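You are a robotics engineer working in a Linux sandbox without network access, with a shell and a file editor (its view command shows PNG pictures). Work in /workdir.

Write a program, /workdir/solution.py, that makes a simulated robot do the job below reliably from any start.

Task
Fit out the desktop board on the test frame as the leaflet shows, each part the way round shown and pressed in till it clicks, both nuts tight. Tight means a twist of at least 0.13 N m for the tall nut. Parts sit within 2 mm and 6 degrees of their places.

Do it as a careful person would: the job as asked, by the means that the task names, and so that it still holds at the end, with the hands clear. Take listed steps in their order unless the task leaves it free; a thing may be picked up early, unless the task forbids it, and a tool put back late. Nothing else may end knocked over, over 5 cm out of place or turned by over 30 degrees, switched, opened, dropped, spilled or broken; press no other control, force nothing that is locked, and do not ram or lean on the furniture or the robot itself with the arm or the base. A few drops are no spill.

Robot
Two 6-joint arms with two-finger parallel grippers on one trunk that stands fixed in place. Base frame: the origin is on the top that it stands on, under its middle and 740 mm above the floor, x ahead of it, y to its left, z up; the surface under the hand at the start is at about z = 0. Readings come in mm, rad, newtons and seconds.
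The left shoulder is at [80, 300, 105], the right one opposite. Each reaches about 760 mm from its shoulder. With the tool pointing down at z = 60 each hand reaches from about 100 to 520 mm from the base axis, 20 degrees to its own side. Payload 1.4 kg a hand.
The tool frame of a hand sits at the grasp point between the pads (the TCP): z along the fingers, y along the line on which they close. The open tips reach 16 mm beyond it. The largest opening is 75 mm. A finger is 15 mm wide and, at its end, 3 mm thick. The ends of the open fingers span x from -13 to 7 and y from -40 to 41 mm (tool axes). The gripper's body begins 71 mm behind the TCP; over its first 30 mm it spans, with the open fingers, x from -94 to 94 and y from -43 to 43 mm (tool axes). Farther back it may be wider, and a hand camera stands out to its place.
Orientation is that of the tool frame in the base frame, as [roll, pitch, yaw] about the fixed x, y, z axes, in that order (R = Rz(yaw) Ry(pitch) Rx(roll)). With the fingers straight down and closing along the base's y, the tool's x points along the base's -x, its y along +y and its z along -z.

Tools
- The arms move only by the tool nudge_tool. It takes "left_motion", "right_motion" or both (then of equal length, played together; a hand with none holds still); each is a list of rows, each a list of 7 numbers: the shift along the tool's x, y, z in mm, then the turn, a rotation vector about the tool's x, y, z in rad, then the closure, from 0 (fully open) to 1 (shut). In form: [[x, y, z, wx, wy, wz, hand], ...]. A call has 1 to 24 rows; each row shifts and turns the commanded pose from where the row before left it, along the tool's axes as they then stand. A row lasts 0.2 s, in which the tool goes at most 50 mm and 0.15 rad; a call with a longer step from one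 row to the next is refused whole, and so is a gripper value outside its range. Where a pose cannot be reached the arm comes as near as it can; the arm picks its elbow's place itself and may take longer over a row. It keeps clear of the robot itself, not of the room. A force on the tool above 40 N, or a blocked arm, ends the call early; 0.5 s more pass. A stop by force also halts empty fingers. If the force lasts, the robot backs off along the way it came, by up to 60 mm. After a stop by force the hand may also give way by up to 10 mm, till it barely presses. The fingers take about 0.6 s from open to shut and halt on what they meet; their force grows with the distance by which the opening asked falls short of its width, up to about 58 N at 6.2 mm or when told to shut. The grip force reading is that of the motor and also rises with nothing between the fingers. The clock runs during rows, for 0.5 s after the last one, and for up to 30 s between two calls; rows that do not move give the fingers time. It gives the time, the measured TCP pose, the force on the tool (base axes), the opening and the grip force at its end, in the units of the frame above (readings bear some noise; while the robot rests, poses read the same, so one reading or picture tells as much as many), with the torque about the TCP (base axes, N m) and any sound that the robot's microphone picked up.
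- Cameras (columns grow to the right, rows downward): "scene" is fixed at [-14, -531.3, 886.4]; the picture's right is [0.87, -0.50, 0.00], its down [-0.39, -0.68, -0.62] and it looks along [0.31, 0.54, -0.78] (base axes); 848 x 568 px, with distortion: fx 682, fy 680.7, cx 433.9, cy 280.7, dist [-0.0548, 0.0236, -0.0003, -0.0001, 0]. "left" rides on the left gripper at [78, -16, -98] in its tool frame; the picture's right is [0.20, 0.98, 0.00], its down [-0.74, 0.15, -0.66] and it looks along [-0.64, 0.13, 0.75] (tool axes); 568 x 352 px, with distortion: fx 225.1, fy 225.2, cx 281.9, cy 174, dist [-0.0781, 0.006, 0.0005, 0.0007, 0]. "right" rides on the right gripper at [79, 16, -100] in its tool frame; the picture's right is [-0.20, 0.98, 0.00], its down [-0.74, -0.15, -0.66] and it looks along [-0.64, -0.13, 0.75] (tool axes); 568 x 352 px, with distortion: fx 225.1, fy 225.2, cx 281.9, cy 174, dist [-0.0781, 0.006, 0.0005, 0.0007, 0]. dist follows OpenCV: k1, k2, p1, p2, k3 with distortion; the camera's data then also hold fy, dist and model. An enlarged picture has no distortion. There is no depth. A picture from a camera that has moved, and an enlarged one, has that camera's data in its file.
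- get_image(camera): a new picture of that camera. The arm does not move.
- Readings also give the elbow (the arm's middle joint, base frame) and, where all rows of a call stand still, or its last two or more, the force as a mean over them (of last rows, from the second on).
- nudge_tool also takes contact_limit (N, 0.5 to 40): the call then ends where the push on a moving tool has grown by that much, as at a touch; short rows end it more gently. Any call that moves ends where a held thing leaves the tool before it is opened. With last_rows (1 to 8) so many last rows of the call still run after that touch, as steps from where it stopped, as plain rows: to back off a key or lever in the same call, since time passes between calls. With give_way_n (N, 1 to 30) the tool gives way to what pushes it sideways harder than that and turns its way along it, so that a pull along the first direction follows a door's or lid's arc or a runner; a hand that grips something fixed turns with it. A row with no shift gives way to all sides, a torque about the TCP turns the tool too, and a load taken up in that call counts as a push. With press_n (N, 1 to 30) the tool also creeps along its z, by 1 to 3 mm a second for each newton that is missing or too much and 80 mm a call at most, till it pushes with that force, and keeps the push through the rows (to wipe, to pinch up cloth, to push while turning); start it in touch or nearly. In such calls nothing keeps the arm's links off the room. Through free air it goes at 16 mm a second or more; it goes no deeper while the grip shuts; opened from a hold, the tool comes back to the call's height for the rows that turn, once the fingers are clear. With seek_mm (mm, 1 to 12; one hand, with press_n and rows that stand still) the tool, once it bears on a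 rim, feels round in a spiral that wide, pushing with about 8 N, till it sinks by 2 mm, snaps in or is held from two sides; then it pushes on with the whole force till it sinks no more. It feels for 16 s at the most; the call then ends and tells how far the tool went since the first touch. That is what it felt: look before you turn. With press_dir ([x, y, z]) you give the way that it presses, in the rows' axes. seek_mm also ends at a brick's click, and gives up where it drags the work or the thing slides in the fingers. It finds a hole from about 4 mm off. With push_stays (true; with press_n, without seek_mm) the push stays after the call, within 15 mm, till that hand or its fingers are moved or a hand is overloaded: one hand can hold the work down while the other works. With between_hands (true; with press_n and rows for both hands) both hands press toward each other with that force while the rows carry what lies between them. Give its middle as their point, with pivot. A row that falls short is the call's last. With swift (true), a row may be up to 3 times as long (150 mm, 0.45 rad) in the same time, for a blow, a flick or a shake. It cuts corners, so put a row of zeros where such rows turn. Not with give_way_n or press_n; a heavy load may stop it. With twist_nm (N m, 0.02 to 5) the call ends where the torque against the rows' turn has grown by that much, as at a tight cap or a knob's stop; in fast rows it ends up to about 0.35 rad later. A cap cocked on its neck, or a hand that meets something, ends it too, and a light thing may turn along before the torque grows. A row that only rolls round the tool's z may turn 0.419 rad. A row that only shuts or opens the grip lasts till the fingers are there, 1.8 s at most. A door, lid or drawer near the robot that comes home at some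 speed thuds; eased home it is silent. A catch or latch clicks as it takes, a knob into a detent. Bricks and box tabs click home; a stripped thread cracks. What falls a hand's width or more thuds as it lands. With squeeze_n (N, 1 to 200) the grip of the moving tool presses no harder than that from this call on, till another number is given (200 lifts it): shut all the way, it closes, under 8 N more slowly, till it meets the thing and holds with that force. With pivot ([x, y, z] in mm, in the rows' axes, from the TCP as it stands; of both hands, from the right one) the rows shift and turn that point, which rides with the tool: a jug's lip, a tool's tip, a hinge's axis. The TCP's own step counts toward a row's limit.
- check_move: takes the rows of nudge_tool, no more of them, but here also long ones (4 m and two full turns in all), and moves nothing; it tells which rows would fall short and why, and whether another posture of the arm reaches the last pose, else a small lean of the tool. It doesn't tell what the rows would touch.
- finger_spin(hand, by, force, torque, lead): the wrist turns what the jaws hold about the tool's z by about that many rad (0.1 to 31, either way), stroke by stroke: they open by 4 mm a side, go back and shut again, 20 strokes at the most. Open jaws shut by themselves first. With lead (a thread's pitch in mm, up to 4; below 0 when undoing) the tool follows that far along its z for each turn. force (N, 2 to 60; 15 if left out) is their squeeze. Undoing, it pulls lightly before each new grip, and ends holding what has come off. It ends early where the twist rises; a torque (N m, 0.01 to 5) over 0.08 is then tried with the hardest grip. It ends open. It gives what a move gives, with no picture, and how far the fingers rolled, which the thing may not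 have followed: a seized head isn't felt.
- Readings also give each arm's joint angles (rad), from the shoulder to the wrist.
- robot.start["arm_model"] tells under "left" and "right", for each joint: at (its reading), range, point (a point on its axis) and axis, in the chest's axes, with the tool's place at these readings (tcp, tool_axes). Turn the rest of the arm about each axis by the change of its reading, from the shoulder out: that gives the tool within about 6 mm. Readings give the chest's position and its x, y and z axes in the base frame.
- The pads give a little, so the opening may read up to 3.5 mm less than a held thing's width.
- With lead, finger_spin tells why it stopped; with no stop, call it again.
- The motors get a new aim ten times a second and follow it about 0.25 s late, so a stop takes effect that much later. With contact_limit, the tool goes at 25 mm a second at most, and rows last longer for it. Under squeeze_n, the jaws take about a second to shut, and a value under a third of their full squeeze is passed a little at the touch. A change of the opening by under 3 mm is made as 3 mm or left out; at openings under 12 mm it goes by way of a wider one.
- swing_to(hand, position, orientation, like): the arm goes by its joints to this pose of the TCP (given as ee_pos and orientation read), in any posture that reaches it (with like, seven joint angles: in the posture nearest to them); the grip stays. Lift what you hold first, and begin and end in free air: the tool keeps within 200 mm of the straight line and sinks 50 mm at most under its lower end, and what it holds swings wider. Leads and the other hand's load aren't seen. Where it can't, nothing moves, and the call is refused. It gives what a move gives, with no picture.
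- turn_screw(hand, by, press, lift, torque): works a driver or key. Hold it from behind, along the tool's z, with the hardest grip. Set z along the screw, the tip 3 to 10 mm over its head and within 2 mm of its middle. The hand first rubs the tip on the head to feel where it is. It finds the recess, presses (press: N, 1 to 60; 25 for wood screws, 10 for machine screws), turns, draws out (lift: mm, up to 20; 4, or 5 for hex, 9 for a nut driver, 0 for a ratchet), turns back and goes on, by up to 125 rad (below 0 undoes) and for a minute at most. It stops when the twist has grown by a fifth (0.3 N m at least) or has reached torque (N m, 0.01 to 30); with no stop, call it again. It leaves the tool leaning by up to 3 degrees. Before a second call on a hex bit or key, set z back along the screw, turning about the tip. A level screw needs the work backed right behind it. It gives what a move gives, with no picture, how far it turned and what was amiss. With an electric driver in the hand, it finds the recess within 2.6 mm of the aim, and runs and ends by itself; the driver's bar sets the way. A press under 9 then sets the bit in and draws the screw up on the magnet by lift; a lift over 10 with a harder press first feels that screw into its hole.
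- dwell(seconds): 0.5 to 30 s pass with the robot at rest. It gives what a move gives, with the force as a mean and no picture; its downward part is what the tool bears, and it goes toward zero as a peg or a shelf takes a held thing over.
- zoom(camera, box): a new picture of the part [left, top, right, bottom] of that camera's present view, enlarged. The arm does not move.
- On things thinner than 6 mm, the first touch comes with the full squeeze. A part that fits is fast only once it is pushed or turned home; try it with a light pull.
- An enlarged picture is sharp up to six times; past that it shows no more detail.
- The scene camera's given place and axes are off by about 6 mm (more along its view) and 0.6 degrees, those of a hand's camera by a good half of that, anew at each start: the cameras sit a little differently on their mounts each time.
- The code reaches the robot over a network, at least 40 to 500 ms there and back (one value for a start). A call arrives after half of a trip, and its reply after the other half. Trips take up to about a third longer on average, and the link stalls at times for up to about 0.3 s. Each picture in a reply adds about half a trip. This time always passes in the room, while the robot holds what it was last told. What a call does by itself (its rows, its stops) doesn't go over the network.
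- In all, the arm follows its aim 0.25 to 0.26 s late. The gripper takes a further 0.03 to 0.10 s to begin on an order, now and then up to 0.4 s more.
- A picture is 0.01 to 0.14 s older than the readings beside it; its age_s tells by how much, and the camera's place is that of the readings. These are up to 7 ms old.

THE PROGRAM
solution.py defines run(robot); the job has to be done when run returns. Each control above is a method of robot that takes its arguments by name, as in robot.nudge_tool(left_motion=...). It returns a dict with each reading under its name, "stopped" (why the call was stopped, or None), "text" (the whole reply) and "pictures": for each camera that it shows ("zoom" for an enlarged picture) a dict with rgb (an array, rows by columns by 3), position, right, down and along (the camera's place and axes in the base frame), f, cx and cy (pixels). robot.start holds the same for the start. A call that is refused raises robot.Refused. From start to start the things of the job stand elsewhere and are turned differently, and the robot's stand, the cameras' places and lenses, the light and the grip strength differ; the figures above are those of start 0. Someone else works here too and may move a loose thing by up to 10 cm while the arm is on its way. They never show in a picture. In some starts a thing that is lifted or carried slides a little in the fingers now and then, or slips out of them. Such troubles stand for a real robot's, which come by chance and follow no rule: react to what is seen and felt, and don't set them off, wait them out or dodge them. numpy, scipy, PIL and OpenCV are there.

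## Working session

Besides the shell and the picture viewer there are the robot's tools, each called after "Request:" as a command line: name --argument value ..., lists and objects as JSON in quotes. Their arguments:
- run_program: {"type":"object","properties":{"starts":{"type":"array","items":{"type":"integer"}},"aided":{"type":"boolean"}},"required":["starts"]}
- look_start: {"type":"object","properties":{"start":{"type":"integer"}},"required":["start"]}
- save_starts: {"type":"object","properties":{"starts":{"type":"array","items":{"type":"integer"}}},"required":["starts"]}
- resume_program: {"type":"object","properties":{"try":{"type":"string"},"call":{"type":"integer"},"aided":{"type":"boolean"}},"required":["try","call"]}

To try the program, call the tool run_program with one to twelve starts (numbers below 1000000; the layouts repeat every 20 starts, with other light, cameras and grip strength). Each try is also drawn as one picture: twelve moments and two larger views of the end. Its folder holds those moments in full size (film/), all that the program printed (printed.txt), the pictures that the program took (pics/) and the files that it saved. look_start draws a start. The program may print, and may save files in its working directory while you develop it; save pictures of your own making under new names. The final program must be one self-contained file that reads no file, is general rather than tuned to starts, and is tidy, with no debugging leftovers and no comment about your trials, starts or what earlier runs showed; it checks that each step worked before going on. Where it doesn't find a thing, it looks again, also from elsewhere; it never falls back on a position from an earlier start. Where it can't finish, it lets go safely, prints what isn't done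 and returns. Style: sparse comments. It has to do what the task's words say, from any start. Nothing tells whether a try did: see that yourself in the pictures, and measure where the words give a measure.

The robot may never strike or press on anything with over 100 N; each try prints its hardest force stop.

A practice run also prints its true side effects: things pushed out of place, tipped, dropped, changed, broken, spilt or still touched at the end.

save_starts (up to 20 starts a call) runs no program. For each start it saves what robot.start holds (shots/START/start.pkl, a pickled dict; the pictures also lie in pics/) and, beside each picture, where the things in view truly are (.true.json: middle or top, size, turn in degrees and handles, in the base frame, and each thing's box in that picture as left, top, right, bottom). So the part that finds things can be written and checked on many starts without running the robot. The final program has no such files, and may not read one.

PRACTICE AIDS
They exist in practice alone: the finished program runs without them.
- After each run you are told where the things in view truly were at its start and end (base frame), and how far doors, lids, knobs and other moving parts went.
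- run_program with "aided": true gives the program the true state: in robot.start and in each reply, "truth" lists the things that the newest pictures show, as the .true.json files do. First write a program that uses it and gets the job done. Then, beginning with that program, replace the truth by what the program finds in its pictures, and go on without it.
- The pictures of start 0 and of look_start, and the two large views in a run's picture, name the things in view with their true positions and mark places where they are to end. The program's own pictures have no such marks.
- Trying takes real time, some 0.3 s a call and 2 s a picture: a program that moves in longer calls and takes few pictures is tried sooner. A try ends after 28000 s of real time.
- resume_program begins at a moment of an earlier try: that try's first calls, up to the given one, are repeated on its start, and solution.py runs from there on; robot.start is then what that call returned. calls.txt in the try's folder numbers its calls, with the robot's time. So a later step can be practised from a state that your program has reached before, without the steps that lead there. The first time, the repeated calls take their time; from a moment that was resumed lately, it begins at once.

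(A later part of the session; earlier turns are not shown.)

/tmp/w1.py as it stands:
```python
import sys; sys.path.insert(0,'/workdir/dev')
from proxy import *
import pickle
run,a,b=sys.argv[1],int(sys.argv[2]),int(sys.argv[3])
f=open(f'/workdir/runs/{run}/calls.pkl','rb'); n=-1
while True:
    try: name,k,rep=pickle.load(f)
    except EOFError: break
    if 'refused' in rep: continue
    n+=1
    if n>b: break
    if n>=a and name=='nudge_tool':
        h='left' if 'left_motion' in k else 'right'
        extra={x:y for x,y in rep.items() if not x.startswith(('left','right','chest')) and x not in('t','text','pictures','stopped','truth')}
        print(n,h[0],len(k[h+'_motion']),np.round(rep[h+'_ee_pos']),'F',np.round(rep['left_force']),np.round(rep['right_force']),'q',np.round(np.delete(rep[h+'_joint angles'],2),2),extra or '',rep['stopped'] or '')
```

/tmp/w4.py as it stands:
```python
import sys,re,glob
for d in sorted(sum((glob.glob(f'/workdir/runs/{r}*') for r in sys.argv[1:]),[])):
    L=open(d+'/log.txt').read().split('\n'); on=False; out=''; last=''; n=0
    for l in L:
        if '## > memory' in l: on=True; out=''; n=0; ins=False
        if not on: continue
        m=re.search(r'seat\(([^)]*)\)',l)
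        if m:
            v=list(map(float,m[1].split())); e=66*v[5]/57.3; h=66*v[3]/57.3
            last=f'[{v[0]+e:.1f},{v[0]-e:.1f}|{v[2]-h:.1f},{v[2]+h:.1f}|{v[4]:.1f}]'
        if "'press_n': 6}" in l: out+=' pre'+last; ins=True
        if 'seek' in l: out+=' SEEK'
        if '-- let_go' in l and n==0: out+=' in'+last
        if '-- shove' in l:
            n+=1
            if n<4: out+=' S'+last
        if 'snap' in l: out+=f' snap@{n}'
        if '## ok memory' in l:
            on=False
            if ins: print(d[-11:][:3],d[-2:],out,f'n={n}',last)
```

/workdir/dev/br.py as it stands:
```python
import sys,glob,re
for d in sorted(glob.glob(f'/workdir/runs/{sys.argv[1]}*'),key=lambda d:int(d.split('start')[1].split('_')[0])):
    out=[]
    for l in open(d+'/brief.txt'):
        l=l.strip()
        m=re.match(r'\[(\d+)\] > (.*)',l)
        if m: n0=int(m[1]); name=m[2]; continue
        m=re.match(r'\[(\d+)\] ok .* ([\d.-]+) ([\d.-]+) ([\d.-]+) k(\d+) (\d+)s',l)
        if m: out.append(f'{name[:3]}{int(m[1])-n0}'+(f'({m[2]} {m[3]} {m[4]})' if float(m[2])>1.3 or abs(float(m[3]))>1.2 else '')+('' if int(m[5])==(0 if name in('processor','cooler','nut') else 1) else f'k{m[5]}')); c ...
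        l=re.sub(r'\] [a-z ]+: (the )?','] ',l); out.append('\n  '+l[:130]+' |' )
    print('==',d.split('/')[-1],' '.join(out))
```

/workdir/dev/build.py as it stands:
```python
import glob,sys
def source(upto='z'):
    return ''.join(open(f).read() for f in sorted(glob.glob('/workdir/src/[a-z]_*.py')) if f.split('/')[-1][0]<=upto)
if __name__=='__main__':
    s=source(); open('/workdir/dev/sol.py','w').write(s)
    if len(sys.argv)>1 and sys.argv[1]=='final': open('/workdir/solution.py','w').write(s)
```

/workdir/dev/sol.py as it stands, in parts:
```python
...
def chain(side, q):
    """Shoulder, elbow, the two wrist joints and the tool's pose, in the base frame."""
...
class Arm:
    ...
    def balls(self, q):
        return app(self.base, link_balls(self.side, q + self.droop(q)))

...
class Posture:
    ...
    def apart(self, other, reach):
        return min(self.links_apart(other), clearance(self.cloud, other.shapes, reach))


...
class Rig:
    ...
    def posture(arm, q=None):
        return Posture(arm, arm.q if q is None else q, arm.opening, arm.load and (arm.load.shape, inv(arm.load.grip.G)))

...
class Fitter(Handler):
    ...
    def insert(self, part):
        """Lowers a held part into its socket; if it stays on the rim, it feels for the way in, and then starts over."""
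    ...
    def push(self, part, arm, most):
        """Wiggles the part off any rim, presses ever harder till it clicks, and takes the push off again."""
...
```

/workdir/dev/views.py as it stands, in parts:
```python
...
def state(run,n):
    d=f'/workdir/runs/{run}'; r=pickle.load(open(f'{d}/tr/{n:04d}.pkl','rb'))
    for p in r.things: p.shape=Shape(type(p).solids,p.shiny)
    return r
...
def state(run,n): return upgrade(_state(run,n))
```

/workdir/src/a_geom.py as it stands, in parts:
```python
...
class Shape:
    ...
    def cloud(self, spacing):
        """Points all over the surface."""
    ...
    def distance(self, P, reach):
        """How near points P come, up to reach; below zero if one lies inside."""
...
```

```bash
cd /workdir
python3 dev/build.py; python3 dev/lint.py; cp dev/sol.py dev/sol_028.py; cat > solution.py <<'E'
import sys; sys.path.insert(0,'/workdir/dev')
from full import run
E
free -m; df -h /workdir | tail -1; nproc
```

```text
unused: []
long lines: [] lines 2483
               total        used        free      shared  buff/cache   available
Mem:            3984         384        2769          13        1072        3600
Swap:              0           0           0
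/dev/vda        252G  4.2G   77G   6% /
2
```

Request:
run_program --starts '[67,68,69,71,65,72,77,61,75,70]'

```text
start 67: the program ran to its end; ended at 2230 s after 1247 calls; force stops 1, the hardest at 40 N; side effects: none; picture: runs/028_start67/film.png
truly, at the start (base frame, mm): desktop processor middle [260.0, 125.0, 18.0], turned -90.0 degrees; finned cooler middle [440.0, 150.0, 25.0], turned -90.0 degrees; tall nut middle [224.0, 305.0, 15.0], turned -8.0 degrees; tall nut middle [383.0, 314.0, 15.0], turned 15.0 degrees; cooler fan middle [440.0, 253.0, 16.0], turned 139.0 degrees; red memory stick middle [370.0, 200.0, 24.0], turned -90.0 degrees; red memory stick middle [320.0, 200.0, 24.0], turned -90.0 degrees; graphics card middle [379.0, -398.0, 17.0], turned 71.0 degrees; red test card middle [413.0, -300.0, 36.0], turned -90.0 degrees; beeper middle [403.0, -206.0, 14.0], turned -48.0 degrees; yellow boot stick middle [285.0, -365.0, 32.0], turned -90.0 degrees; rumpled work t-shirt middle [592.0, -257.0, 44.0], its own corners (two of the hem, then the upper outer ends) [[498.0, -265.0, 3.0], [602.0, -239.0, 2.0], [511.0, -386.0, 12.0], [523.0, -198.0, 1.0]], the middle of its top edge [702.0, -289.0, 5.0], 12% lying open; test frame middle [355.0, -50.0, 29.0], turned -90.0 degrees; green work board middle [345.0, -50.0, 11.0], turned -90.0 degrees; desktop leaflet middle [621.0, 86.0, 133.0], turned -91.0 degrees; folded work t-shirt middle [394.0, -639.0, 29.0], turned -89.0 degrees
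truly, at the end (base frame, mm): finned cooler middle [364.0, -69.0, 55.0], turned -90.0 degrees; tall nut middle [363.0, -28.0, 63.0], turned 152.0 degrees; tall nut middle [363.0, -108.0, 63.0], turned -172.0 degrees; cooler fan middle [364.0, -69.0, 76.0], turned 0.0 degrees; red memory stick middle [284.0, -74.0, 48.0], turned -90.0 degrees; red memory stick middle [309.0, -74.0, 48.0], turned -90.0 degrees; graphics card middle [362.0, 9.0, 66.0], turned -90.0 degrees; red test card middle [391.0, 38.0, 60.0], turned -90.0 degrees; power module middle [385.0, -140.0, 51.0], turned -90.0 degrees; beeper middle [423.0, -25.0, 44.0], turned 90.0 degrees; yellow boot stick middle [423.0, -88.0, 57.0], turned 90.0 degrees; folded work t-shirt middle [394.0, -639.0, 29.0], turned -89.0 degrees; folded work t-shirt middle [411.0, -634.0, 9.0], turned -91.0 degrees; rumpled work t-shirt middle [592.0, -257.0, 44.0], its own corners (two of the hem, then the upper outer ends) [[498.0, -265.0, 3.0], [602.0, -239.0, 2.0], [511.0, -386.0, 12.0], [523.0, -198.0, 1.0]], the middle of its top edge [702.0, -289.0, 5.0], 12% lying open; test frame middle [355.0, -50.0, 29.0], turned -90.0 degrees
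calls 1247 t 2230 cpu 375 undone []

start 68: the program ran to its end; ended at 1966 s after 1228 calls; force stops 1, the hardest at 40 N; side effects: none; picture: runs/028_start68/film.png
truly, at the start (base frame, mm): desktop processor middle [260.0, 75.0, 18.0], turned -90.0 degrees; finned cooler middle [440.0, 100.0, 25.0], turned -90.0 degrees; tall nut middle [219.0, -18.0, 15.0], turned 106.0 degrees; tall nut middle [301.0, 297.0, 7.0], turned 118.0 degrees; cooler fan middle [440.0, 215.0, 16.0], turned -90.0 degrees; red memory stick middle [370.0, 150.0, 24.0], turned -90.0 degrees; red memory stick middle [320.0, 150.0, 24.0], turned -90.0 degrees; graphics card middle [258.0, -304.0, 18.0], turned 2.0 degrees; red test card middle [413.0, -350.0, 36.0], turned -90.0 degrees; power module middle [199.0, -345.0, 13.0], turned -180.0 degrees; beeper middle [186.0, -108.0, 12.0], turned 178.0 degrees; yellow boot stick middle [285.0, -415.0, 32.0], turned -90.0 degrees; rumpled work t-shirt middle [592.0, -307.0, 44.0], its own corners (two of the hem, then the upper outer ends) [[498.0, -315.0, 3.0], [602.0, -289.0, 2.0], [511.0, -436.0, 12.0], [523.0, -248.0, 1.0]], the middle of its top edge [702.0, -339.0, 5.0], 12% lying open; test frame middle [355.0, -100.0, 29.0], turned -90.0 degrees; green work board middle [345.0, -100.0, 11.0], turned -90.0 degrees; desktop leaflet middle [620.0, 44.0, 133.0], turned -88.0 degrees
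truly, at the end (base frame, mm): finned cooler middle [364.0, -119.0, 55.0], turned -90.0 degrees; tall nut middle [363.0, -79.0, 63.0], turned 91.0 degrees; tall nut middle [363.0, -159.0, 63.0], turned -167.0 degrees; cooler fan middle [364.0, -120.0, 76.0], turned -90.0 degrees; red memory stick middle [310.0, -125.0, 48.0], turned -90.0 degrees; red memory stick middle [284.0, -125.0, 48.0], turned -90.0 degrees; graphics card middle [362.0, -41.0, 66.0], turned -90.0 degrees; red test card middle [391.0, -12.0, 60.0], turned -90.0 degrees; power module middle [385.0, -191.0, 51.0], turned -90.0 degrees; beeper middle [423.0, -76.0, 44.0], turned -88.0 degrees; yellow boot stick middle [423.0, -139.0, 57.0], turned -90.0 degrees; folded work t-shirt middle [394.0, -689.0, 29.0], turned -89.0 degrees; folded work t-shirt middle [411.0, -684.0, 9.0], turned -91.0 degrees; rumpled work t-shirt middle [592.0, -307.0, 44.0], its own corners (two of the hem, then the upper outer ends) [[498.0, -315.0, 3.0], [602.0, -289.0, 2.0], [511.0, -436.0, 12.0], [523.0, -248.0, 1.0]], the middle of its top edge [702.0, -339.0, 5.0], 12% lying open; test frame middle [355.0, -101.0, 29.0], turned -90.0 degrees; green work board middle [345.0, -100.0, 11.0], turned -90.0 degrees
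calls 1228 t 1966 cpu 431 undone []

start 69: the program ran to its end; ended at 2296 s after 1342 calls; force stops 1, the hardest at 40 N; side effects: none; picture: runs/028_start69/film.png
truly, at the start (base frame, mm): desktop processor middle [260.0, 75.0, 18.0], turned -90.0 degrees; finned cooler middle [440.0, 100.0, 25.0], turned -90.0 degrees; tall nut middle [354.0, 289.0, 12.0], turned 90.0 degrees; tall nut middle [202.0, 150.0, 12.0], turned -136.0 degrees; cooler fan middle [440.0, 215.0, 16.0], turned -90.0 degrees; red memory stick middle [370.0, 150.0, 24.0], turned -90.0 degrees; red memory stick middle [320.0, 150.0, 24.0], turned -90.0 degrees; graphics card middle [235.0, -325.0, 15.0], turned -58.0 degrees; red test card middle [413.0, -350.0, 36.0], turned -90.0 degrees; power module middle [371.0, -386.0, 14.0], turned -72.0 degrees; beeper middle [473.0, -446.0, 14.0], turned 17.0 degrees; yellow boot stick middle [285.0, -415.0, 32.0], turned -90.0 degrees; rumpled work t-shirt middle [592.0, -307.0, 44.0], its own corners (two of the hem, then the upper outer ends) [[498.0, -315.0, 3.0], [602.0, -289.0, 2.0], [511.0, -436.0, 12.0], [523.0, -248.0, 1.0]], the middle of its top edge [702.0, -339.0, 5.0], 12% lying open; test frame middle [355.0, -100.0, 29.0], turned -90.0 degrees; green work board middle [345.0, -100.0, 11.0], turned -90.0 degrees; desktop leaflet middle [601.0, 49.0, 133.0], turned -90.0 degrees
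truly, at the end (base frame, mm): finned cooler middle [364.0, -119.0, 55.0], turned -90.0 degrees; tall nut middle [363.0, -78.0, 63.0], turned -65.0 degrees; tall nut middle [363.0, -158.0, 63.0], turned -118.0 degrees; cooler fan middle [364.0, -119.0, 76.0], turned -90.0 degrees; red memory stick middle [309.0, -124.0, 48.0], turned -90.0 degrees; red memory stick middle [284.0, -124.0, 48.0], turned -90.0 degrees; graphics card middle [361.0, -41.0, 66.0], turned -90.0 degrees; red test card middle [391.0, -11.0, 60.0], turned -90.0 degrees; power module middle [385.0, -190.0, 51.0], turned -90.0 degrees; beeper middle [423.0, -75.0, 44.0], turned 90.0 degrees; yellow boot stick middle [423.0, -138.0, 57.0], turned -90.0 degrees; folded work t-shirt middle [394.0, -689.0, 29.0], turned -89.0 degrees; rumpled work t-shirt middle [592.0, -307.0, 44.0], its own corners (two of the hem, then the upper outer ends) [[498.0, -315.0, 3.0], [602.0, -289.0, 2.0], [511.0, -436.0, 12.0], [523.0, -248.0, 1.0]], the middle of its top edge [702.0, -339.0, 5.0], 12% lying open; folded work t-shirt middle [411.0, -684.0, 9.0], turned -91.0 degrees; test frame middle [355.0, -100.0, 29.0], turned -90.0 degrees; green work board middle [345.0, -100.0, 11.0], turned -90.0 degrees
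calls 1342 t 2296 cpu 466 undone []

start 71: the program ran to its end; ended at 2203 s after 1233 calls; force stops 1, the hardest at 40 N; side effects: none; picture: runs/028_start71/film.png
truly, at the start (base frame, mm): desktop processor middle [260.0, 75.0, 18.0], turned -90.0 degrees; finned cooler middle [440.0, 100.0, 25.0], turned -90.0 degrees; tall nut middle [202.0, -54.0, 12.0], turned 168.0 degrees; tall nut middle [237.0, 299.0, 7.0], turned 56.0 degrees; cooler fan middle [419.0, 194.0, 16.0], turned 66.0 degrees; red memory stick middle [370.0, 150.0, 24.0], turned -90.0 degrees; red memory stick middle [320.0, 150.0, 24.0], turned -90.0 degrees; graphics card middle [413.0, -330.0, 19.0], turned -73.0 degrees; red test card middle [425.0, -382.0, 14.0], turned -90.0 degrees; power module middle [206.0, -445.0, 14.0], turned 168.0 degrees; beeper middle [335.0, -391.0, 14.0], turned -52.0 degrees; yellow boot stick middle [285.0, -415.0, 32.0], turned -90.0 degrees; rumpled work t-shirt middle [592.0, -307.0, 44.0], its own corners (two of the hem, then the upper outer ends) [[498.0, -315.0, 3.0], [602.0, -289.0, 2.0], [511.0, -436.0, 12.0], [523.0, -248.0, 1.0]], the middle of its top edge [702.0, -339.0, 5.0], 12% lying open; test frame middle [355.0, -100.0, 29.0], turned -90.0 degrees; green work board middle [345.0, -100.0, 11.0], turned -90.0 degrees; desktop leaflet middle [623.0, 29.0, 133.0], turned -87.0 degrees
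truly, at the end (base frame, mm): desktop processor middle [363.0, -118.0, 36.0], turned -90.0 degrees; finned cooler middle [364.0, -119.0, 55.0], turned -90.0 degrees; tall nut middle [363.0, -158.0, 63.0], turned -9.0 degrees; cooler fan middle [364.0, -119.0, 76.0], turned 0.0 degrees; red memory stick middle [310.0, -124.0, 48.0], turned -90.0 degrees; red memory stick middle [284.0, -124.0, 48.0], turned -90.0 degrees; graphics card middle [362.0, -41.0, 66.0], turned -90.0 degrees; red test card middle [391.0, -11.0, 60.0], turned -90.0 degrees; power module middle [385.0, -190.0, 51.0], turned -90.0 degrees; beeper middle [423.0, -75.0, 44.0], turned -90.0 degrees; yellow boot stick middle [423.0, -138.0, 57.0], turned 90.0 degrees; folded work t-shirt middle [394.0, -689.0, 29.0], turned -89.0 degrees; folded work t-shirt middle [411.0, -684.0, 9.0], turned -91.0 degrees; rumpled work t-shirt middle [592.0, -307.0, 44.0], its own corners (two of the hem, then the upper outer ends) [[498.0, -315.0, 3.0], [602.0, -289.0, 2.0], [511.0, -436.0, 12.0], [523.0, -248.0, 1.0]], the middle of its top edge [702.0, -339.0, 5.0], 12% lying open; test frame middle [355.0, -100.0, 29.0], turned -90.0 degrees; green work board middle [345.0, -100.0, 11.0], turned -90.0 degrees
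calls 1233 t 2202 cpu 445 undone []

start 65: the program ran to its end; ended at 1838 s after 1222 calls; force stops 0; side effects: none; picture: runs/028_start65/film.png
truly, at the start (base frame, mm): desktop processor middle [260.0, 225.0, 18.0], turned -90.0 degrees; finned cooler middle [440.0, 250.0, 25.0], turned -90.0 degrees; tall nut middle [302.0, 409.0, 15.0], turned 76.0 degrees; tall nut middle [204.0, 223.0, 13.0], turned 131.0 degrees; cooler fan middle [454.0, 400.0, 16.0], turned -124.0 degrees; red memory stick middle [370.0, 300.0, 24.0], turned -90.0 degrees; red memory stick middle [320.0, 300.0, 24.0], turned -90.0 degrees; graphics card middle [217.0, -65.0, 16.0], turned 82.0 degrees; red test card middle [413.0, -200.0, 36.0], turned -90.0 degrees; beeper middle [191.0, 24.0, 6.0], turned -165.0 degrees; yellow boot stick middle [285.0, -265.0, 32.0], turned -90.0 degrees; desktop leaflet middle [627.0, 196.0, 133.0], turned -87.0 degrees; rumpled work t-shirt middle [592.0, -157.0, 44.0], its own corners (two of the hem, then the upper outer ends) [[498.0, -165.0, 3.0], [602.0, -139.0, 2.0], [511.0, -286.0, 12.0], [523.0, -98.0, 1.0]], the middle of its top edge [702.0, -189.0, 5.0], 12% lying open; folded work t-shirt middle [394.0, -539.0, 29.0], turned -89.0 degrees; folded work t-shirt middle [411.0, -534.0, 9.0], turned -91.0 degrees; test frame middle [355.0, 50.0, 29.0], turned -90.0 degrees
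truly, at the end (base frame, mm): finned cooler middle [364.0, 32.0, 55.0], turned -90.0 degrees; tall nut middle [363.0, 73.0, 63.0], turned 161.0 degrees; cooler fan middle [364.0, 32.0, 76.0], turned 90.0 degrees; red memory stick middle [284.0, 27.0, 48.0], turned -90.0 degrees; graphics card middle [362.0, 110.0, 66.0], turned -90.0 degrees; red test card middle [391.0, 140.0, 60.0], turned -90.0 degrees; power module middle [385.0, -39.0, 51.0], turned -90.0 degrees; beeper middle [423.0, 76.0, 44.0], turned 90.0 degrees; yellow boot stick middle [423.0, 13.0, 57.0], turned -90.0 degrees; folded work t-shirt middle [394.0, -539.0, 29.0], turned -89.0 degrees; folded work t-shirt middle [411.0, -534.0, 9.0], turned -91.0 degrees; desktop leaflet middle [627.0, 196.0, 133.0], turned -87.0 degrees; rumpled work t-shirt middle [592.0, -157.0, 44.0], its own corners (two of the hem, then the upper outer ends) [[498.0, -165.0, 3.0], [602.0, -139.0, 2.0], [511.0, -286.0, 12.0], [523.0, -98.0, 1.0]], the middle of its top edge [702.0, -189.0, 5.0], 12% lying open; test frame middle [355.0, 51.0, 29.0], turned -90.0 degrees
calls 1222 t 1838 cpu 345 undone []

start 72: the program ran to its end; ended at 1854 s after 1206 calls; force stops 0; side effects: none; picture: runs/028_start72/film.png
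truly, at the start (base frame, mm): desktop processor middle [260.0, 125.0, 18.0], turned -90.0 degrees; finned cooler middle [457.0, 133.0, 25.0], turned 85.0 degrees; tall nut middle [210.0, -27.0, 15.0], turned 178.0 degrees; tall nut middle [231.0, 307.0, 15.0], turned 143.0 degrees; cooler fan middle [460.0, 288.0, 16.0], turned -169.0 degrees; red memory stick middle [370.0, 200.0, 24.0], turned -90.0 degrees; red memory stick middle [320.0, 200.0, 24.0], turned -90.0 degrees; graphics card middle [196.0, -344.0, 15.0], turned -177.0 degrees; red test card middle [413.0, -300.0, 36.0], turned -90.0 degrees; power module middle [270.0, -218.0, 14.0], turned 79.0 degrees; beeper middle [194.0, -55.0, 10.0], turned 157.0 degrees; yellow boot stick middle [285.0, -365.0, 32.0], turned -90.0 degrees; rumpled work t-shirt middle [592.0, -257.0, 44.0], its own corners (two of the hem, then the upper outer ends) [[498.0, -265.0, 3.0], [602.0, -239.0, 2.0], [511.0, -386.0, 12.0], [523.0, -198.0, 1.0]], the middle of its top edge [702.0, -289.0, 5.0], 12% lying open; test frame middle [355.0, -50.0, 29.0], turned -90.0 degrees; green work board middle [345.0, -50.0, 11.0], turned -90.0 degrees; desktop leaflet middle [609.0, 86.0, 133.0], turned -91.0 degrees
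truly, at the end (base frame, mm): desktop processor middle [363.0, -68.0, 36.0], turned -90.0 degrees; finned cooler middle [364.0, -69.0, 55.0], turned 90.0 degrees; tall nut middle [363.0, -108.0, 63.0], turned 127.0 degrees; tall nut middle [363.0, -28.0, 63.0], turned 100.0 degrees; red memory stick middle [309.0, -74.0, 48.0], turned -90.0 degrees; graphics card middle [361.0, 9.0, 66.0], turned -90.0 degrees; red test card middle [391.0, 39.0, 60.0], turned -90.0 degrees; power module middle [385.0, -141.0, 51.0], turned -90.0 degrees; beeper middle [423.0, -25.0, 44.0], turned 92.0 degrees; folded work t-shirt middle [394.0, -639.0, 29.0], turned -89.0 degrees; folded work t-shirt middle [411.0, -634.0, 9.0], turned -91.0 degrees; rumpled work t-shirt middle [592.0, -257.0, 44.0], its own corners (two of the hem, then the upper outer ends) [[498.0, -265.0, 3.0], [602.0, -239.0, 2.0], [511.0, -386.0, 12.0], [523.0, -198.0, 1.0]], the middle of its top edge [702.0, -289.0, 5.0], 12% lying open; test frame middle [355.0, -50.0, 29.0], turned -90.0 degrees
calls 1206 t 1854 cpu 362 undone []

start 77: the program ran to its end; ended at 2109 s after 1192 calls; force stops 0; side effects: none; picture: runs/028_start77/film.png
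truly, at the start (base frame, mm): desktop processor middle [210.0, 125.0, 18.0], turned -90.0 degrees; finned cooler middle [408.0, 119.0, 25.0], turned 178.0 degrees; tall nut middle [165.0, 254.0, 15.0], turned -172.0 degrees; tall nut middle [358.0, 320.0, 15.0], turned 127.0 degrees; cooler fan middle [423.0, 242.0, 16.0], turned 163.0 degrees; red memory stick middle [320.0, 200.0, 24.0], turned -90.0 degrees; red memory stick middle [270.0, 200.0, 24.0], turned -90.0 degrees; graphics card middle [260.0, -325.0, 18.0], turned 72.0 degrees; red test card middle [363.0, -300.0, 36.0], turned -90.0 degrees; power module middle [348.0, -410.0, 14.0], turned 79.0 degrees; yellow boot stick middle [235.0, -365.0, 32.0], turned -90.0 degrees; rumpled work t-shirt middle [542.0, -257.0, 44.0], its own corners (two of the hem, then the upper outer ends) [[448.0, -265.0, 3.0], [552.0, -239.0, 2.0], [461.0, -386.0, 12.0], [473.0, -198.0, 1.0]], the middle of its top edge [652.0, -289.0, 5.0], 12% lying open; desktop leaflet middle [573.0, 160.0, 133.0], turned -88.0 degrees; test frame middle [305.0, -50.0, 29.0], turned -90.0 degrees; green work board middle [295.0, -50.0, 11.0], turned -90.0 degrees; folded work t-shirt middle [361.0, -634.0, 9.0], turned -91.0 degrees
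truly, at the end (base frame, mm): finned cooler middle [313.0, -69.0, 55.0], turned 90.0 degrees; tall nut middle [313.0, -28.0, 63.0], turned -41.0 degrees; cooler fan middle [313.0, -69.0, 76.0], turned 0.0 degrees; red memory stick middle [259.0, -74.0, 48.0], turned -90.0 degrees; red memory stick middle [234.0, -74.0, 48.0], turned -90.0 degrees; graphics card middle [311.0, 9.0, 66.0], turned -90.0 degrees; red test card middle [341.0, 39.0, 60.0], turned -90.0 degrees; power module middle [335.0, -140.0, 51.0], turned -90.0 degrees; beeper middle [373.0, -25.0, 44.0], turned 88.0 degrees; yellow boot stick middle [373.0, -88.0, 57.0], turned -90.0 degrees; folded work t-shirt middle [344.0, -639.0, 29.0], turned -89.0 degrees; folded work t-shirt middle [361.0, -634.0, 9.0], turned -91.0 degrees; rumpled work t-shirt middle [542.0, -257.0, 44.0], its own corners (two of the hem, then the upper outer ends) [[448.0, -265.0, 3.0], [552.0, -239.0, 2.0], [461.0, -386.0, 12.0], [473.0, -198.0, 1.0]], the middle of its top edge [652.0, -289.0, 5.0], 12% lying open; desktop leaflet middle [573.0, 160.0, 133.0], turned -88.0 degrees; test frame middle [305.0, -50.0, 29.0], turned -90.0 degrees
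calls 1192 t 2109 cpu 419 undone []

start 61: the program ran to its end; ended at 1772 s after 1152 calls; force stops 0; side effects: none; picture: runs/028_start61/film.png
truly, at the start (base frame, mm): desktop processor middle [260.0, 75.0, 18.0], turned -90.0 degrees; finned cooler middle [440.0, 100.0, 25.0], turned -90.0 degrees; tall nut middle [220.0, 311.0, 7.0], turned -54.0 degrees; tall nut middle [188.0, 219.0, 7.0], turned 172.0 degrees; cooler fan middle [444.0, 190.0, 16.0], turned -177.0 degrees; red memory stick middle [370.0, 150.0, 24.0], turned -90.0 degrees; red memory stick middle [320.0, 150.0, 24.0], turned -90.0 degrees; graphics card middle [209.0, -41.0, 16.0], turned -80.0 degrees; red test card middle [413.0, -350.0, 36.0], turned -90.0 degrees; power module middle [190.0, -359.0, 11.0], turned -180.0 degrees; beeper middle [317.0, -293.0, 14.0], turned 85.0 degrees; yellow boot stick middle [285.0, -415.0, 32.0], turned -90.0 degrees; rumpled work t-shirt middle [592.0, -307.0, 44.0], its own corners (two of the hem, then the upper outer ends) [[498.0, -315.0, 3.0], [602.0, -289.0, 2.0], [511.0, -436.0, 12.0], [523.0, -248.0, 1.0]], the middle of its top edge [702.0, -339.0, 5.0], 12% lying open; test frame middle [355.0, -100.0, 29.0], turned -90.0 degrees; green work board middle [345.0, -100.0, 11.0], turned -90.0 degrees; desktop leaflet middle [625.0, 140.0, 133.0], turned -87.0 degrees
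truly, at the end (base frame, mm): finned cooler middle [364.0, -119.0, 55.0], turned -90.0 degrees; tall nut middle [363.0, -79.0, 63.0], turned 20.0 degrees; cooler fan middle [364.0, -119.0, 76.0], turned -180.0 degrees; red memory stick middle [309.0, -125.0, 48.0], turned -90.0 degrees; red memory stick middle [284.0, -125.0, 48.0], turned -90.0 degrees; graphics card middle [362.0, -41.0, 66.0], turned -90.0 degrees; red test card middle [391.0, -12.0, 60.0], turned -90.0 degrees; power module middle [385.0, -191.0, 51.0], turned -90.0 degrees; beeper middle [423.0, -76.0, 44.0], turned -90.0 degrees; yellow boot stick middle [423.0, -139.0, 57.0], turned -90.0 degrees; folded work t-shirt middle [394.0, -689.0, 29.0], turned -89.0 degrees; rumpled work t-shirt middle [592.0, -307.0, 44.0], its own corners (two of the hem, then the upper outer ends) [[498.0, -315.0, 3.0], [602.0, -289.0, 2.0], [511.0, -436.0, 12.0], [523.0, -248.0, 1.0]], the middle of its top edge [702.0, -339.0, 5.0], 12% lying open; folded work t-shirt middle [411.0, -684.0, 9.0], turned -91.0 degrees; test frame middle [355.0, -101.0, 29.0], turned -90.0 degrees; green work board middle [345.0, -100.0, 11.0], turned -90.0 degrees; desktop leaflet middle [625.0, 140.0, 133.0], turned -87.0 degrees
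calls 1152 t 1772 cpu 345 undone []

start 75: the program ran to its end; ended at 1947 s after 1238 calls; force stops 0; side effects: none; picture: runs/028_start75/film.png
truly, at the start (base frame, mm): desktop processor middle [260.0, 175.0, 18.0], turned -90.0 degrees; finned cooler middle [445.0, 233.0, 25.0], turned 169.0 degrees; tall nut middle [237.0, 286.0, 15.0], turned -121.0 degrees; tall nut middle [283.0, 405.0, 7.0], turned 34.0 degrees; cooler fan middle [464.0, 337.0, 16.0], turned -55.0 degrees; red memory stick middle [370.0, 250.0, 24.0], turned -90.0 degrees; red memory stick middle [320.0, 250.0, 24.0], turned -90.0 degrees; graphics card middle [208.0, -310.0, 15.0], turned 180.0 degrees; red test card middle [413.0, -250.0, 36.0], turned -90.0 degrees; power module middle [428.0, -377.0, 14.0], turned -87.0 degrees; beeper middle [271.0, -144.0, 14.0], turned 52.0 degrees; yellow boot stick middle [285.0, -315.0, 32.0], turned -90.0 degrees; rumpled work t-shirt middle [592.0, -207.0, 44.0], its own corners (two of the hem, then the upper outer ends) [[498.0, -215.0, 3.0], [602.0, -189.0, 2.0], [511.0, -336.0, 12.0], [523.0, -148.0, 1.0]], the middle of its top edge [702.0, -239.0, 5.0], 12% lying open; desktop leaflet middle [627.0, 117.0, 133.0], turned -92.0 degrees; folded work t-shirt middle [394.0, -589.0, 29.0], turned -89.0 degrees; folded work t-shirt middle [411.0, -584.0, 9.0], turned -91.0 degrees
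truly, at the end (base frame, mm): desktop processor middle [363.0, -18.0, 36.0], turned -90.0 degrees; finned cooler middle [364.0, -19.0, 55.0], turned 90.0 degrees; tall nut middle [363.0, 22.0, 63.0], turned 39.0 degrees; cooler fan middle [364.0, -19.0, 76.0], turned -90.0 degrees; red memory stick middle [310.0, -24.0, 48.0], turned -90.0 degrees; red memory stick middle [285.0, -24.0, 48.0], turned -90.0 degrees; graphics card middle [362.0, 60.0, 66.0], turned -90.0 degrees; red test card middle [391.0, 89.0, 60.0], turned -90.0 degrees; power module middle [385.0, -90.0, 51.0], turned -90.0 degrees; beeper middle [423.0, 25.0, 44.0], turned -89.0 degrees; yellow boot stick middle [423.0, -38.0, 57.0], turned -90.0 degrees; folded work t-shirt middle [394.0, -589.0, 29.0], turned -89.0 degrees; folded work t-shirt middle [411.0, -584.0, 9.0], turned -91.0 degrees; rumpled work t-shirt middle [592.0, -207.0, 44.0], its own corners (two of the hem, then the upper outer ends) [[498.0, -215.0, 3.0], [602.0, -189.0, 2.0], [511.0, -336.0, 12.0], [523.0, -148.0, 1.0]], the middle of its top edge [702.0, -239.0, 5.0], 12% lying open; desktop leaflet middle [627.0, 117.0, 133.0], turned -92.0 degrees
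calls 1238 t 1947 cpu 366 undone []

start 70: the program ran to its end; ended at 2027 s after 1293 calls; force stops 0; side effects: none; picture: runs/028_start70/film.png
truly, at the start (base frame, mm): desktop processor middle [260.0, 175.0, 18.0], turned -90.0 degrees; finned cooler middle [440.0, 200.0, 25.0], turned -90.0 degrees; tall nut middle [187.0, 194.0, 7.0], turned -30.0 degrees; tall nut middle [212.0, 47.0, 13.0], turned -101.0 degrees; cooler fan middle [440.0, 315.0, 16.0], turned -90.0 degrees; red memory stick middle [370.0, 250.0, 24.0], turned -90.0 degrees; red memory stick middle [320.0, 250.0, 24.0], turned -90.0 degrees; graphics card middle [240.0, -200.0, 16.0], turned -180.0 degrees; red test card middle [413.0, -250.0, 36.0], turned -90.0 degrees; power module middle [329.0, -279.0, 14.0], turned -144.0 degrees; beeper middle [231.0, -299.0, 14.0], turned 70.0 degrees; yellow boot stick middle [285.0, -315.0, 32.0], turned -90.0 degrees; rumpled work t-shirt middle [592.0, -207.0, 44.0], its own corners (two of the hem, then the upper outer ends) [[498.0, -215.0, 3.0], [602.0, -189.0, 2.0], [511.0, -336.0, 12.0], [523.0, -148.0, 1.0]], the middle of its top edge [702.0, -239.0, 5.0], 12% lying open; desktop leaflet middle [617.0, 194.0, 133.0], turned -87.0 degrees; folded work t-shirt middle [394.0, -589.0, 29.0], turned -89.0 degrees; folded work t-shirt middle [411.0, -584.0, 9.0], turned -91.0 degrees
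truly, at the end (base frame, mm): finned cooler middle [364.0, -19.0, 55.0], turned -90.0 degrees; tall nut middle [363.0, 22.0, 63.0], turned 73.0 degrees; cooler fan middle [364.0, -19.0, 76.0], turned -90.0 degrees; red memory stick middle [309.0, -24.0, 48.0], turned -90.0 degrees; red memory stick middle [284.0, -24.0, 48.0], turned -90.0 degrees; graphics card middle [362.0, 59.0, 66.0], turned -90.0 degrees; red test card middle [391.0, 89.0, 60.0], turned -90.0 degrees; power module middle [385.0, -90.0, 52.0], turned -90.0 degrees; yellow boot stick middle [423.0, -38.0, 57.0], turned -90.0 degrees; folded work t-shirt middle [394.0, -589.0, 29.0], turned -89.0 degrees; folded work t-shirt middle [411.0, -584.0, 9.0], turned -91.0 degrees; desktop leaflet middle [617.0, 194.0, 133.0], turned -87.0 degrees; rumpled work t-shirt middle [592.0, -207.0, 44.0], its own corners (two of the hem, then the upper outer ends) [[498.0, -215.0, 3.0], [602.0, -189.0, 2.0], [511.0, -336.0, 12.0], [523.0, -148.0, 1.0]], the middle of its top edge [702.0, -239.0, 5.0], 12% lying open
calls 1293 t 2027 cpu 377 undone []
```

```bash
cd /workdir; python3 dev/br.py 028; python3 /tmp/w4.py 028; ls dev/*.png start0/pics 2>/dev/null | head -20; ls runs/028_start61/film
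```

```text
== 028_start61 pro53 coo41 nut164 nut151 fan53 mem106(0.4 1.9 0.9) mem86 pow85 boo46 bee108 gra62 tes49 fan11 mem11 mem11 pow11 boo11 bee11 gra11 tes11 
  [1152] The board is fitted out. |
== 028_start65 pro42 coo55 nut174 nut156 fan52 mem85 mem127 pow57 boo47 bee126 gra66 tes88 fan11 mem12 mem11 pow11 boo11 bee11 gra11 tes11 
  [1222] The board is fitted out. |
== 028_start67 pro48 coo60 nut174 nut161 fan75 mem91 mem119 pow75 boo85 
  [957] beeper has slipped out of the fingers | bee102 gra66 tes44 fan11 mem11 mem11 pow11 boo11 bee11 gra11 tes12 
  [1247] The board is fitted out. |
== 028_start68 pro38 coo116 
  [225] nut has slipped out of the fingers | nut206 nut150 fan57 mem105 mem89(0.5 1.9 0.9) pow80 boo40 bee93 gra65 tes39(1.5 0.0 1.4) fan11 mem11 mem11 pow11(0.4 1.6 1.7) boo11 bee12 gra12 tes11 
  [1228] The board is fitted out. |
== 028_start69 pro53 coo55 nut174 nut165 
  [577] left arm was stopped in row 4 (left hand): the force on the tool passed its limit at 40 N (the readings are from after the s | fan95 mem97 mem85 pow85 boo82 
  [974] beeper has to be gripped anew | 
  [1021] beeper has slipped out of the fingers | bee152 gra85 tes59 fan11 mem11 mem11 pow11 boo11 bee11 gra11 tes11 
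  [1342] The board is fitted out. |
== 028_start70 pro47 coo50 nut185 nut254 fan53 mem106 mem97 pow65 boo56 bee77 gra70 tes84 fan11 mem11 mem11 pow11 boo11 bee11 gra11 tes11 
  [1293] The board is fitted out. |
== 028_start71 pro58 coo45 nut188 nut168 fan75 mem86(0.2 1.9 4.7) mem76 pow81 boo46 
  [917] beeper has shifted in the fingers | bee98 gra68 tes95 fan11 mem11(0.3 1.3 4.9) mem11 pow11 boo11 bee11 gra11 tes11 
  [1233] The board is fitted out. |
== 028_start72 pro53 coo65 nut178 nut154 fan61 mem90 mem113(0.4 1.9 2.2) pow80 boo43 bee101 gra62 tes43 fan11 mem11 mem26 pow10 boo11 bee11 gra11 tes12 
  [1206] The board is fitted out. |
== 028_start75 pro47 coo55 nut165 nut173 fan67 mem103 mem122 pow59 boo47 bee114 gra89 tes49 fan11 mem11 mem11 pow11 boo11 bee11 gra11 tes12 
  [1238] The board is fitted out. |
== 028_start77 pro58 coo50 
  [218] nut has slipped out of the fingers | nut234 nut168 fan53 mem66 mem81 pow80 boo57 bee68 gra85 tes44 fan11 mem11 mem11 pow11 boo11 bee11 gra11 tes11 
  [1192] The board is fitted out. |
028 61  pre[0.4,0.4|20.6,20.0|-0.1] in[0.7,0.5|6.9,5.5|-0.5] S[0.3,0.1|5.2,5.0|0.7] S[0.5,0.1|4.2,5.4|0.1] S[0.5,-0.5|4.2,1.2|1.5] snap@3 n=3 [0.3,-0.3|0.1,1.9|0.3]
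028 61  pre[0.8,0.6|20.7,19.7|-0.2] in[1.2,0.6|6.3,6.1|-0.2] S[-0.0,0.0|4.9,3.9|2.2] snap@1 S[0.2,0.2|0.3,3.3|0.6] n=2 [0.1,-0.1|-0.1,0.9|2.0]
028 65  pre[0.4,0.8|19.3,19.5|0.2] in[0.2,0.6|5.2,5.8|0.2] S[0.1,0.3|3.5,4.7|0.2] snap@1 S[-0.0,0.2|0.2,3.2|-0.2] n=2 [-0.3,0.1|0.7,0.5|0.9]
028 65  pre[-1.1,-0.9|18.1,17.9|0.0] in[-1.0,-1.0|5.9,7.5|-0.3] S[-0.8,-0.8|3.9,4.9|-0.5] S[-0.4,-0.6|3.9,6.3|-1.0] S[-0.3,-0.1|4.1,0.5|-0.1] snap@3 n=4 [-0.1,-0.1|0.5,0.3|-0.0]
028 67  pre[0.5,0.3|19.6,19.0|-0.2] in[1.5,0.9|6.4,5.8|-0.4] S[-0.2,0.0|4.9,4.5|1.8] S[0.4,0.4|4.3,5.5|0.6] snap@2 S[0.3,-0.3|2.7,0.9|1.5] n=3 [0.2,-0.2|0.2,0.6|0.3]
028 67  pre[0.8,1.0|18.9,18.7|-0.3] in[0.4,0.6|7.0,5.8|-0.2] S[0.2,0.2|5.0,4.8|0.6] S[-0.1,0.5|0.5,4.7|-0.6] snap@2 S[-0.0,0.0|0.0,2.6|2.0] n=4 [0.1,-0.3|-0.7,0.3|1.6]
028 68  pre[0.3,0.1|17.2,17.2|0.1] in[1.2,0.8|6.5,5.5|-0.1] S[0.5,0.3|5.6,5.0|1.5] S[0.6,0.6|4.1,5.9|1.7] S[2.0,1.4|4.1,2.5|-0.8] snap@3 n=3 [0.3,-0.1|0.1,1.1|2.1]
028 68  pre[-0.1,-0.1|16.8,17.8|0.1] in[0.8,0.4|5.9,6.9|-0.0] S[0.4,0.2|4.6,4.4|1.3] S[0.5,0.5|4.1,5.7|0.6] S[0.4,-0.2|3.0,1.2|1.1] snap@3 n=3 [0.4,-0.0|0.1,1.9|0.3]
028 69  pre[-0.7,-0.7|18.5,18.9|0.0] snap@0 in[-0.3,-0.3|5.9,6.1|0.4] S[-0.1,-0.3|2.6,0.6|1.0] n=1 [0.0,-0.2|-0.2,1.0|1.0]
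028 69  pre[-0.3,-0.5|18.0,18.0|0.0] in[0.6,0.2|6.8,5.6|-0.1] S[0.1,-0.3|5.8,3.2|1.3] snap@1 S[0.1,-0.1|0.0,4.0|1.1] n=2 [0.1,-0.5|-0.3,0.3|2.4]
028 70  pre[0.5,0.5|20.8,20.6|0.0] in[0.4,0.4|8.3,7.9|0.1] S[0.5,0.1|4.8,3.2|0.8] S[0.3,0.1|0.8,2.6|0.3] snap@2 S[0.8,0.8|3.5,1.1|-1.2] n=3 [0.2,0.2|0.4,0.8|-0.7]
028 70  pre[0.0,-0.6|19.4,19.4|-0.2] in[0.8,0.2|7.2,6.2|-0.4] S[0.8,-0.2|5.6,3.8|0.7] S[0.9,-0.3|4.7,4.9|-0.1] S[1.1,0.5|7.1,1.1|-1.1] snap@3 n=3 [0.2,-0.4|-0.2,1.2|-0.3]
028 71  pre[0.6,0.4|18.4,18.6|-0.1] in[1.5,1.1|6.4,6.2|-0.2] S[0.7,0.5|5.8,6.0|1.6] S[0.2,0.4|0.7,3.1|0.2] snap@2 n=2 [-0.1,-0.1|0.8,1.8|4.7]
028 71  pre[0.2,-0.0|17.4,18.4|0.1] in[0.8,0.2|6.7,6.7|-0.1] S[0.5,0.1|5.0,4.4|0.8] snap@1 S[0.3,0.5|0.4,3.0|-0.0] n=2 [0.2,0.2|0.2,0.8|1.6]
028 72  pre[1.3,0.9|17.4,17.2|-0.1] in[1.2,0.8|5.7,5.1|0.1] S[0.5,0.1|5.7,4.7|1.9] S[0.2,0.6|0.9,3.7|0.7] snap@2 n=2 [0.2,0.2|0.9,0.9|2.0]
028 72  pre[0.3,-0.3|19.4,19.6|0.3] in[0.7,0.1|8.8,8.6|0.2] S[0.9,-0.3|6.0,4.2|1.5] S[0.7,0.1|4.6,5.0|1.2] S[0.3,-0.3|4.0,1.4|2.5] snap@3 n=4 [0.3,-0.3|1.9,0.9|2.1]
028 75  pre[0.9,0.7|17.9,17.9|-0.0] in[1.1,1.1|5.6,5.2|-0.2] S[1.0,0.8|4.6,5.0|-0.1] S[0.4,0.6|4.1,5.9|1.5] snap@2 S[0.7,0.7|4.3,0.7|0.7] n=3 [0.2,0.2|0.4,-0.0|1.1]
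028 75  pre[0.2,-0.2|14.7,15.7|0.3] in[0.6,0.2|5.4,6.4|0.0] S[0.7,0.3|4.1,4.3|-0.0] S[-0.0,0.2|0.5,4.5|0.2] snap@2 S[0.4,0.6|2.6,2.8|-0.7] n=5 [0.1,0.1|-0.0,0.6|2.8]
028 77  pre[-0.0,0.2|17.7,17.5|0.0] snap@0 in[0.3,0.5|6.4,5.2|-0.0] n=0 [-0.2,0.0|0.4,0.2|0.7]
028 77  pre[0.5,0.1|18.5,18.7|-0.1] in[0.4,-0.0|10.1,9.5|-0.1] S[0.2,-0.0|5.6,3.8|0.6] S[0.1,0.3|0.5,4.7|0.1] snap@2 n=2 [0.2,-0.2|-0.5,0.5|1.1]
start0/pics:
000_left.json
000_left.png
000_right.json
000_right.png
000_scene.json
000_scene.png
00_0s.png
01_46s.png
02_128s.png
03_183s.png
04_287s.png
05_409s.png
06_632s.png
07_872s.png
08_1083s.png
09_1271s.png
10_1562s.png
11_1772s.png
```

```bash
cd /workdir; find . -iname "*leaf*" | head; ls runs/001* runs/002* runs/003* | head -60; for s in 67 68 69 71; do grep -h "passed its limit" runs/028_start$s/log.txt | cut -c1-150; done; python3 dev/lg.py 028_start69 560 590 | cut -c1-200
```

```text
runs/002_start0:
calls.txt
film.png
pics
printed.txt
solution.py

runs/003_start0:
calls.txt
film.png
printed.txt
solution.py
[577 1034s]   l nudge_ 4 {} tip (-180.3 212.1 199.3) F (12 -0 2) open 63.0 stopped in row 4 (left hand): the force on the tool passed its limit at 40 
[577 1034s] ## fan: the left arm was stopped in row 4 (left hand): the force on the tool passed its limit at 40 N (the readings are from after the sto
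[661 1196s]   r nudge_ 8 {'press_n': 30} tip (-46.1 -78.9 18.9) F (0 3 26) open 5.8 G57 stopped in row 7 (right hand): the force on the tool passed it

560 l jaws 49.1 G47 | r jaws 63.0 | e0.89 c0.5
563 plan fan 1.7 ['l tip(-3 0 14) z(-0.3 0.0 1.0) w50', 'r tip(0 0 4) z(0.0 0.0 -1.0) w50']
563 -- hand_over fan | r jaws 63.0 | e0.83 c0.6 | e0.80 c0.6 | r jaws 49.8 G9 | r jaws 49.1 G47 | l jaws 63.0
577 l 4 tip (-180.3 212.1 199.3) F (12 -0 2) open 63.0 stopped in row 4 (left hand): the force on the tool passed its limit at 40  
577 ## fan: the left arm was stopped in row 4 (left hand): the force on the tool passed its limit at 40 N (the readings are from after the stop); the commanded pose is now the measured one
577 -- withdraw  | e0.76 c0.6
581 plan fan -0.5 ['r tip(0 -0 5) z(0.0 -0.0 -1.0) w50']
581 -- hover fan
584 e0.73 a0.00 c0.75 seat(-3.9 -0.1 30.6 0.2 0.5 0.1)
589 e0.69 a0.86 c0.67 seat(-3.7 -0.9 30.6 0.4 0.8 0.3)ls: cannot access 'runs/001*': No such file or directory
```

```bash
cd /workdir; for s in 67 68 69 71; do grep -h "nudge.*force on the tool" runs/028_start$s/log.txt | cut -c1-130; done; python3 /tmp/w1.py 028_start69 563 580 | cut -c1-130; timeout 300 python3 dev/at.py 028_start69 577; cat > /tmp/w6.py <<'E'
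import sys; sys.path.insert(0,'/workdir/dev')
from views import *
r=state(sys.argv[1],int(sys.argv[2])); name,q0,path=r.last_play; arm=getattr(r,name)
for q in [q0,*path,arm.q]:
    p=r.posture(arm,q); cloud,balls=p.as_read; D=cdist(cloud,balls[:12])-p.berths; i,j=np.unravel_index(D.argmin(),D.shape)
    print(np.round(q,2),'self',round(D.min(),1),'ball',j,'pt',np.round(app(inv(chain(arm.side,q)[-1]),cloud[i])),'stand',round(STAND.distance(cloud,50),1),'other',round(p.apart(r.posture(arm.other),50),1),'links-stand',round(STAND.distance(balls[7:],150)-42,1))
E
python3 /tmp/w6.py 028_start69 577
```

```text
[577 1034s]   l nudge_ 4 {} tip (-180.3 212.1 199.3) F (12 -0 2) open 63.0 stopped in row 4 (left hand): the force on the tool pas
[661 1196s]   r nudge_ 8 {'press_n': 30} tip (-46.1 -78.9 18.9) F (0 3 26) open 5.8 G57 stopped in row 7 (right hand): the force o
564 r 12 [ 338. -434.  258.] F [-0.  2.  1.] [-2.  2. -4.] q [-0.45  0.07  1.21  1.47  1.58  0.  ]  
565 l 8 [205.  93. 222.] F [1. 0. 1.] [-3.  1. -4.] q [ 0.5  -1.2   2.93 -0.37  0.89  0.22]  
566 r 1 [ 337. -434.  258.] F [-1. -0.  0.] [-2.  1. -4.] q [-0.45  0.07  1.21  1.47  1.58  0.  ]  
567 r 18 [184.  45. 244.] F [-0. -1.  0.] [ 2.  3. -0.] q [ 0.74 -0.01  2.43 -1.    0.42  1.62]  
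570 r 7 [172.  68. 249.] F [-1. -0.  0.] [-1. -2. -1.] q [ 0.83  0.    2.38 -0.93  0.5   1.58]  
573 r 7 [171.  82. 247.] F [ 1. -0. -0.] [-3. -3.  1.] q [ 0.86  0.03  2.35 -0.92  0.54  1.58]  
574 r 1 [172.  83. 247.] F [-0. -0.  1.] [ 1. -0. -1.] q [ 0.86  0.03  2.34 -0.91  0.54  1.57]  
575 r 1 [172.  83. 247.] F [-0. -1.  0.] [ 0. -1. -1.] q [ 0.86  0.03  2.34 -0.91  0.54  1.57]  
576 l 1 [205.  93. 218.] F [ 1. -0.  0.] [ 0. -0.  0.] q [ 0.5  -1.2   2.93 -0.36  0.88  0.21]  
577 l 4 [200. 123. 210.] F [12. -0.  2.] [ 0. -0.  0.] q [ 0.21 -1.35  2.99 -0.35  0.61  0.35] {'stops so far': '1, the hardest at
578 r 18 [ 335. -432.  253.] F [11. -0.  2.] [ 4. -1.  2.] q [-0.45  0.04  1.26  1.44  1.57  0.01] {'stops so far': '1, the hardes
579 l 14 [350. -39. 312.] F [-3.  3. -6.] [ 2. -0.  1.] q [0.75 0.13 1.21 1.04 1.54 1.57] {'stops so far': '1, the hardest at 40 N
028_start69 577 the left arm was stopped in row 4 (left hand): the force on the tool passed its limit at 40 N (the readings are from after the stop); the commanded pose is now the measured one
[ 0.5  -1.21  2.93 -0.36  0.88  0.21] self 69.4 ball 0 pt [  84.  -32. -127.] stand 50 other 6.3 links-stand 43.8
[ 0.43 -1.26  2.95 -0.33  0.82  0.24] self 61.5 ball 0 pt [  84.  -32. -127.] stand 50 other 6.3 links-stand 40.4
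[ 0.35 -1.32  2.96 -0.32  0.74  0.28] self 54.0 ball 0 pt [  73.  -32. -127.] stand 50 other 6.3 links-stand 36.3
[ 0.25 -1.37  2.98 -0.33  0.65  0.33] self 47.0 ball 0 pt [  73.  -32. -127.] stand 50 other 12.0 links-stand 31.3
[ 0.15 -1.41  3.   -0.39  0.56  0.41] self 40.6 ball 0 pt [  73.  -32. -127.] stand 47.9 other 21.1 links-stand 24.7
[ 0.21 -1.35  2.99 -0.35  0.61  0.35] self 44.4 ball 0 pt [  73.  -32. -127.] stand 50 other 13.6 links-stand 29.3
```

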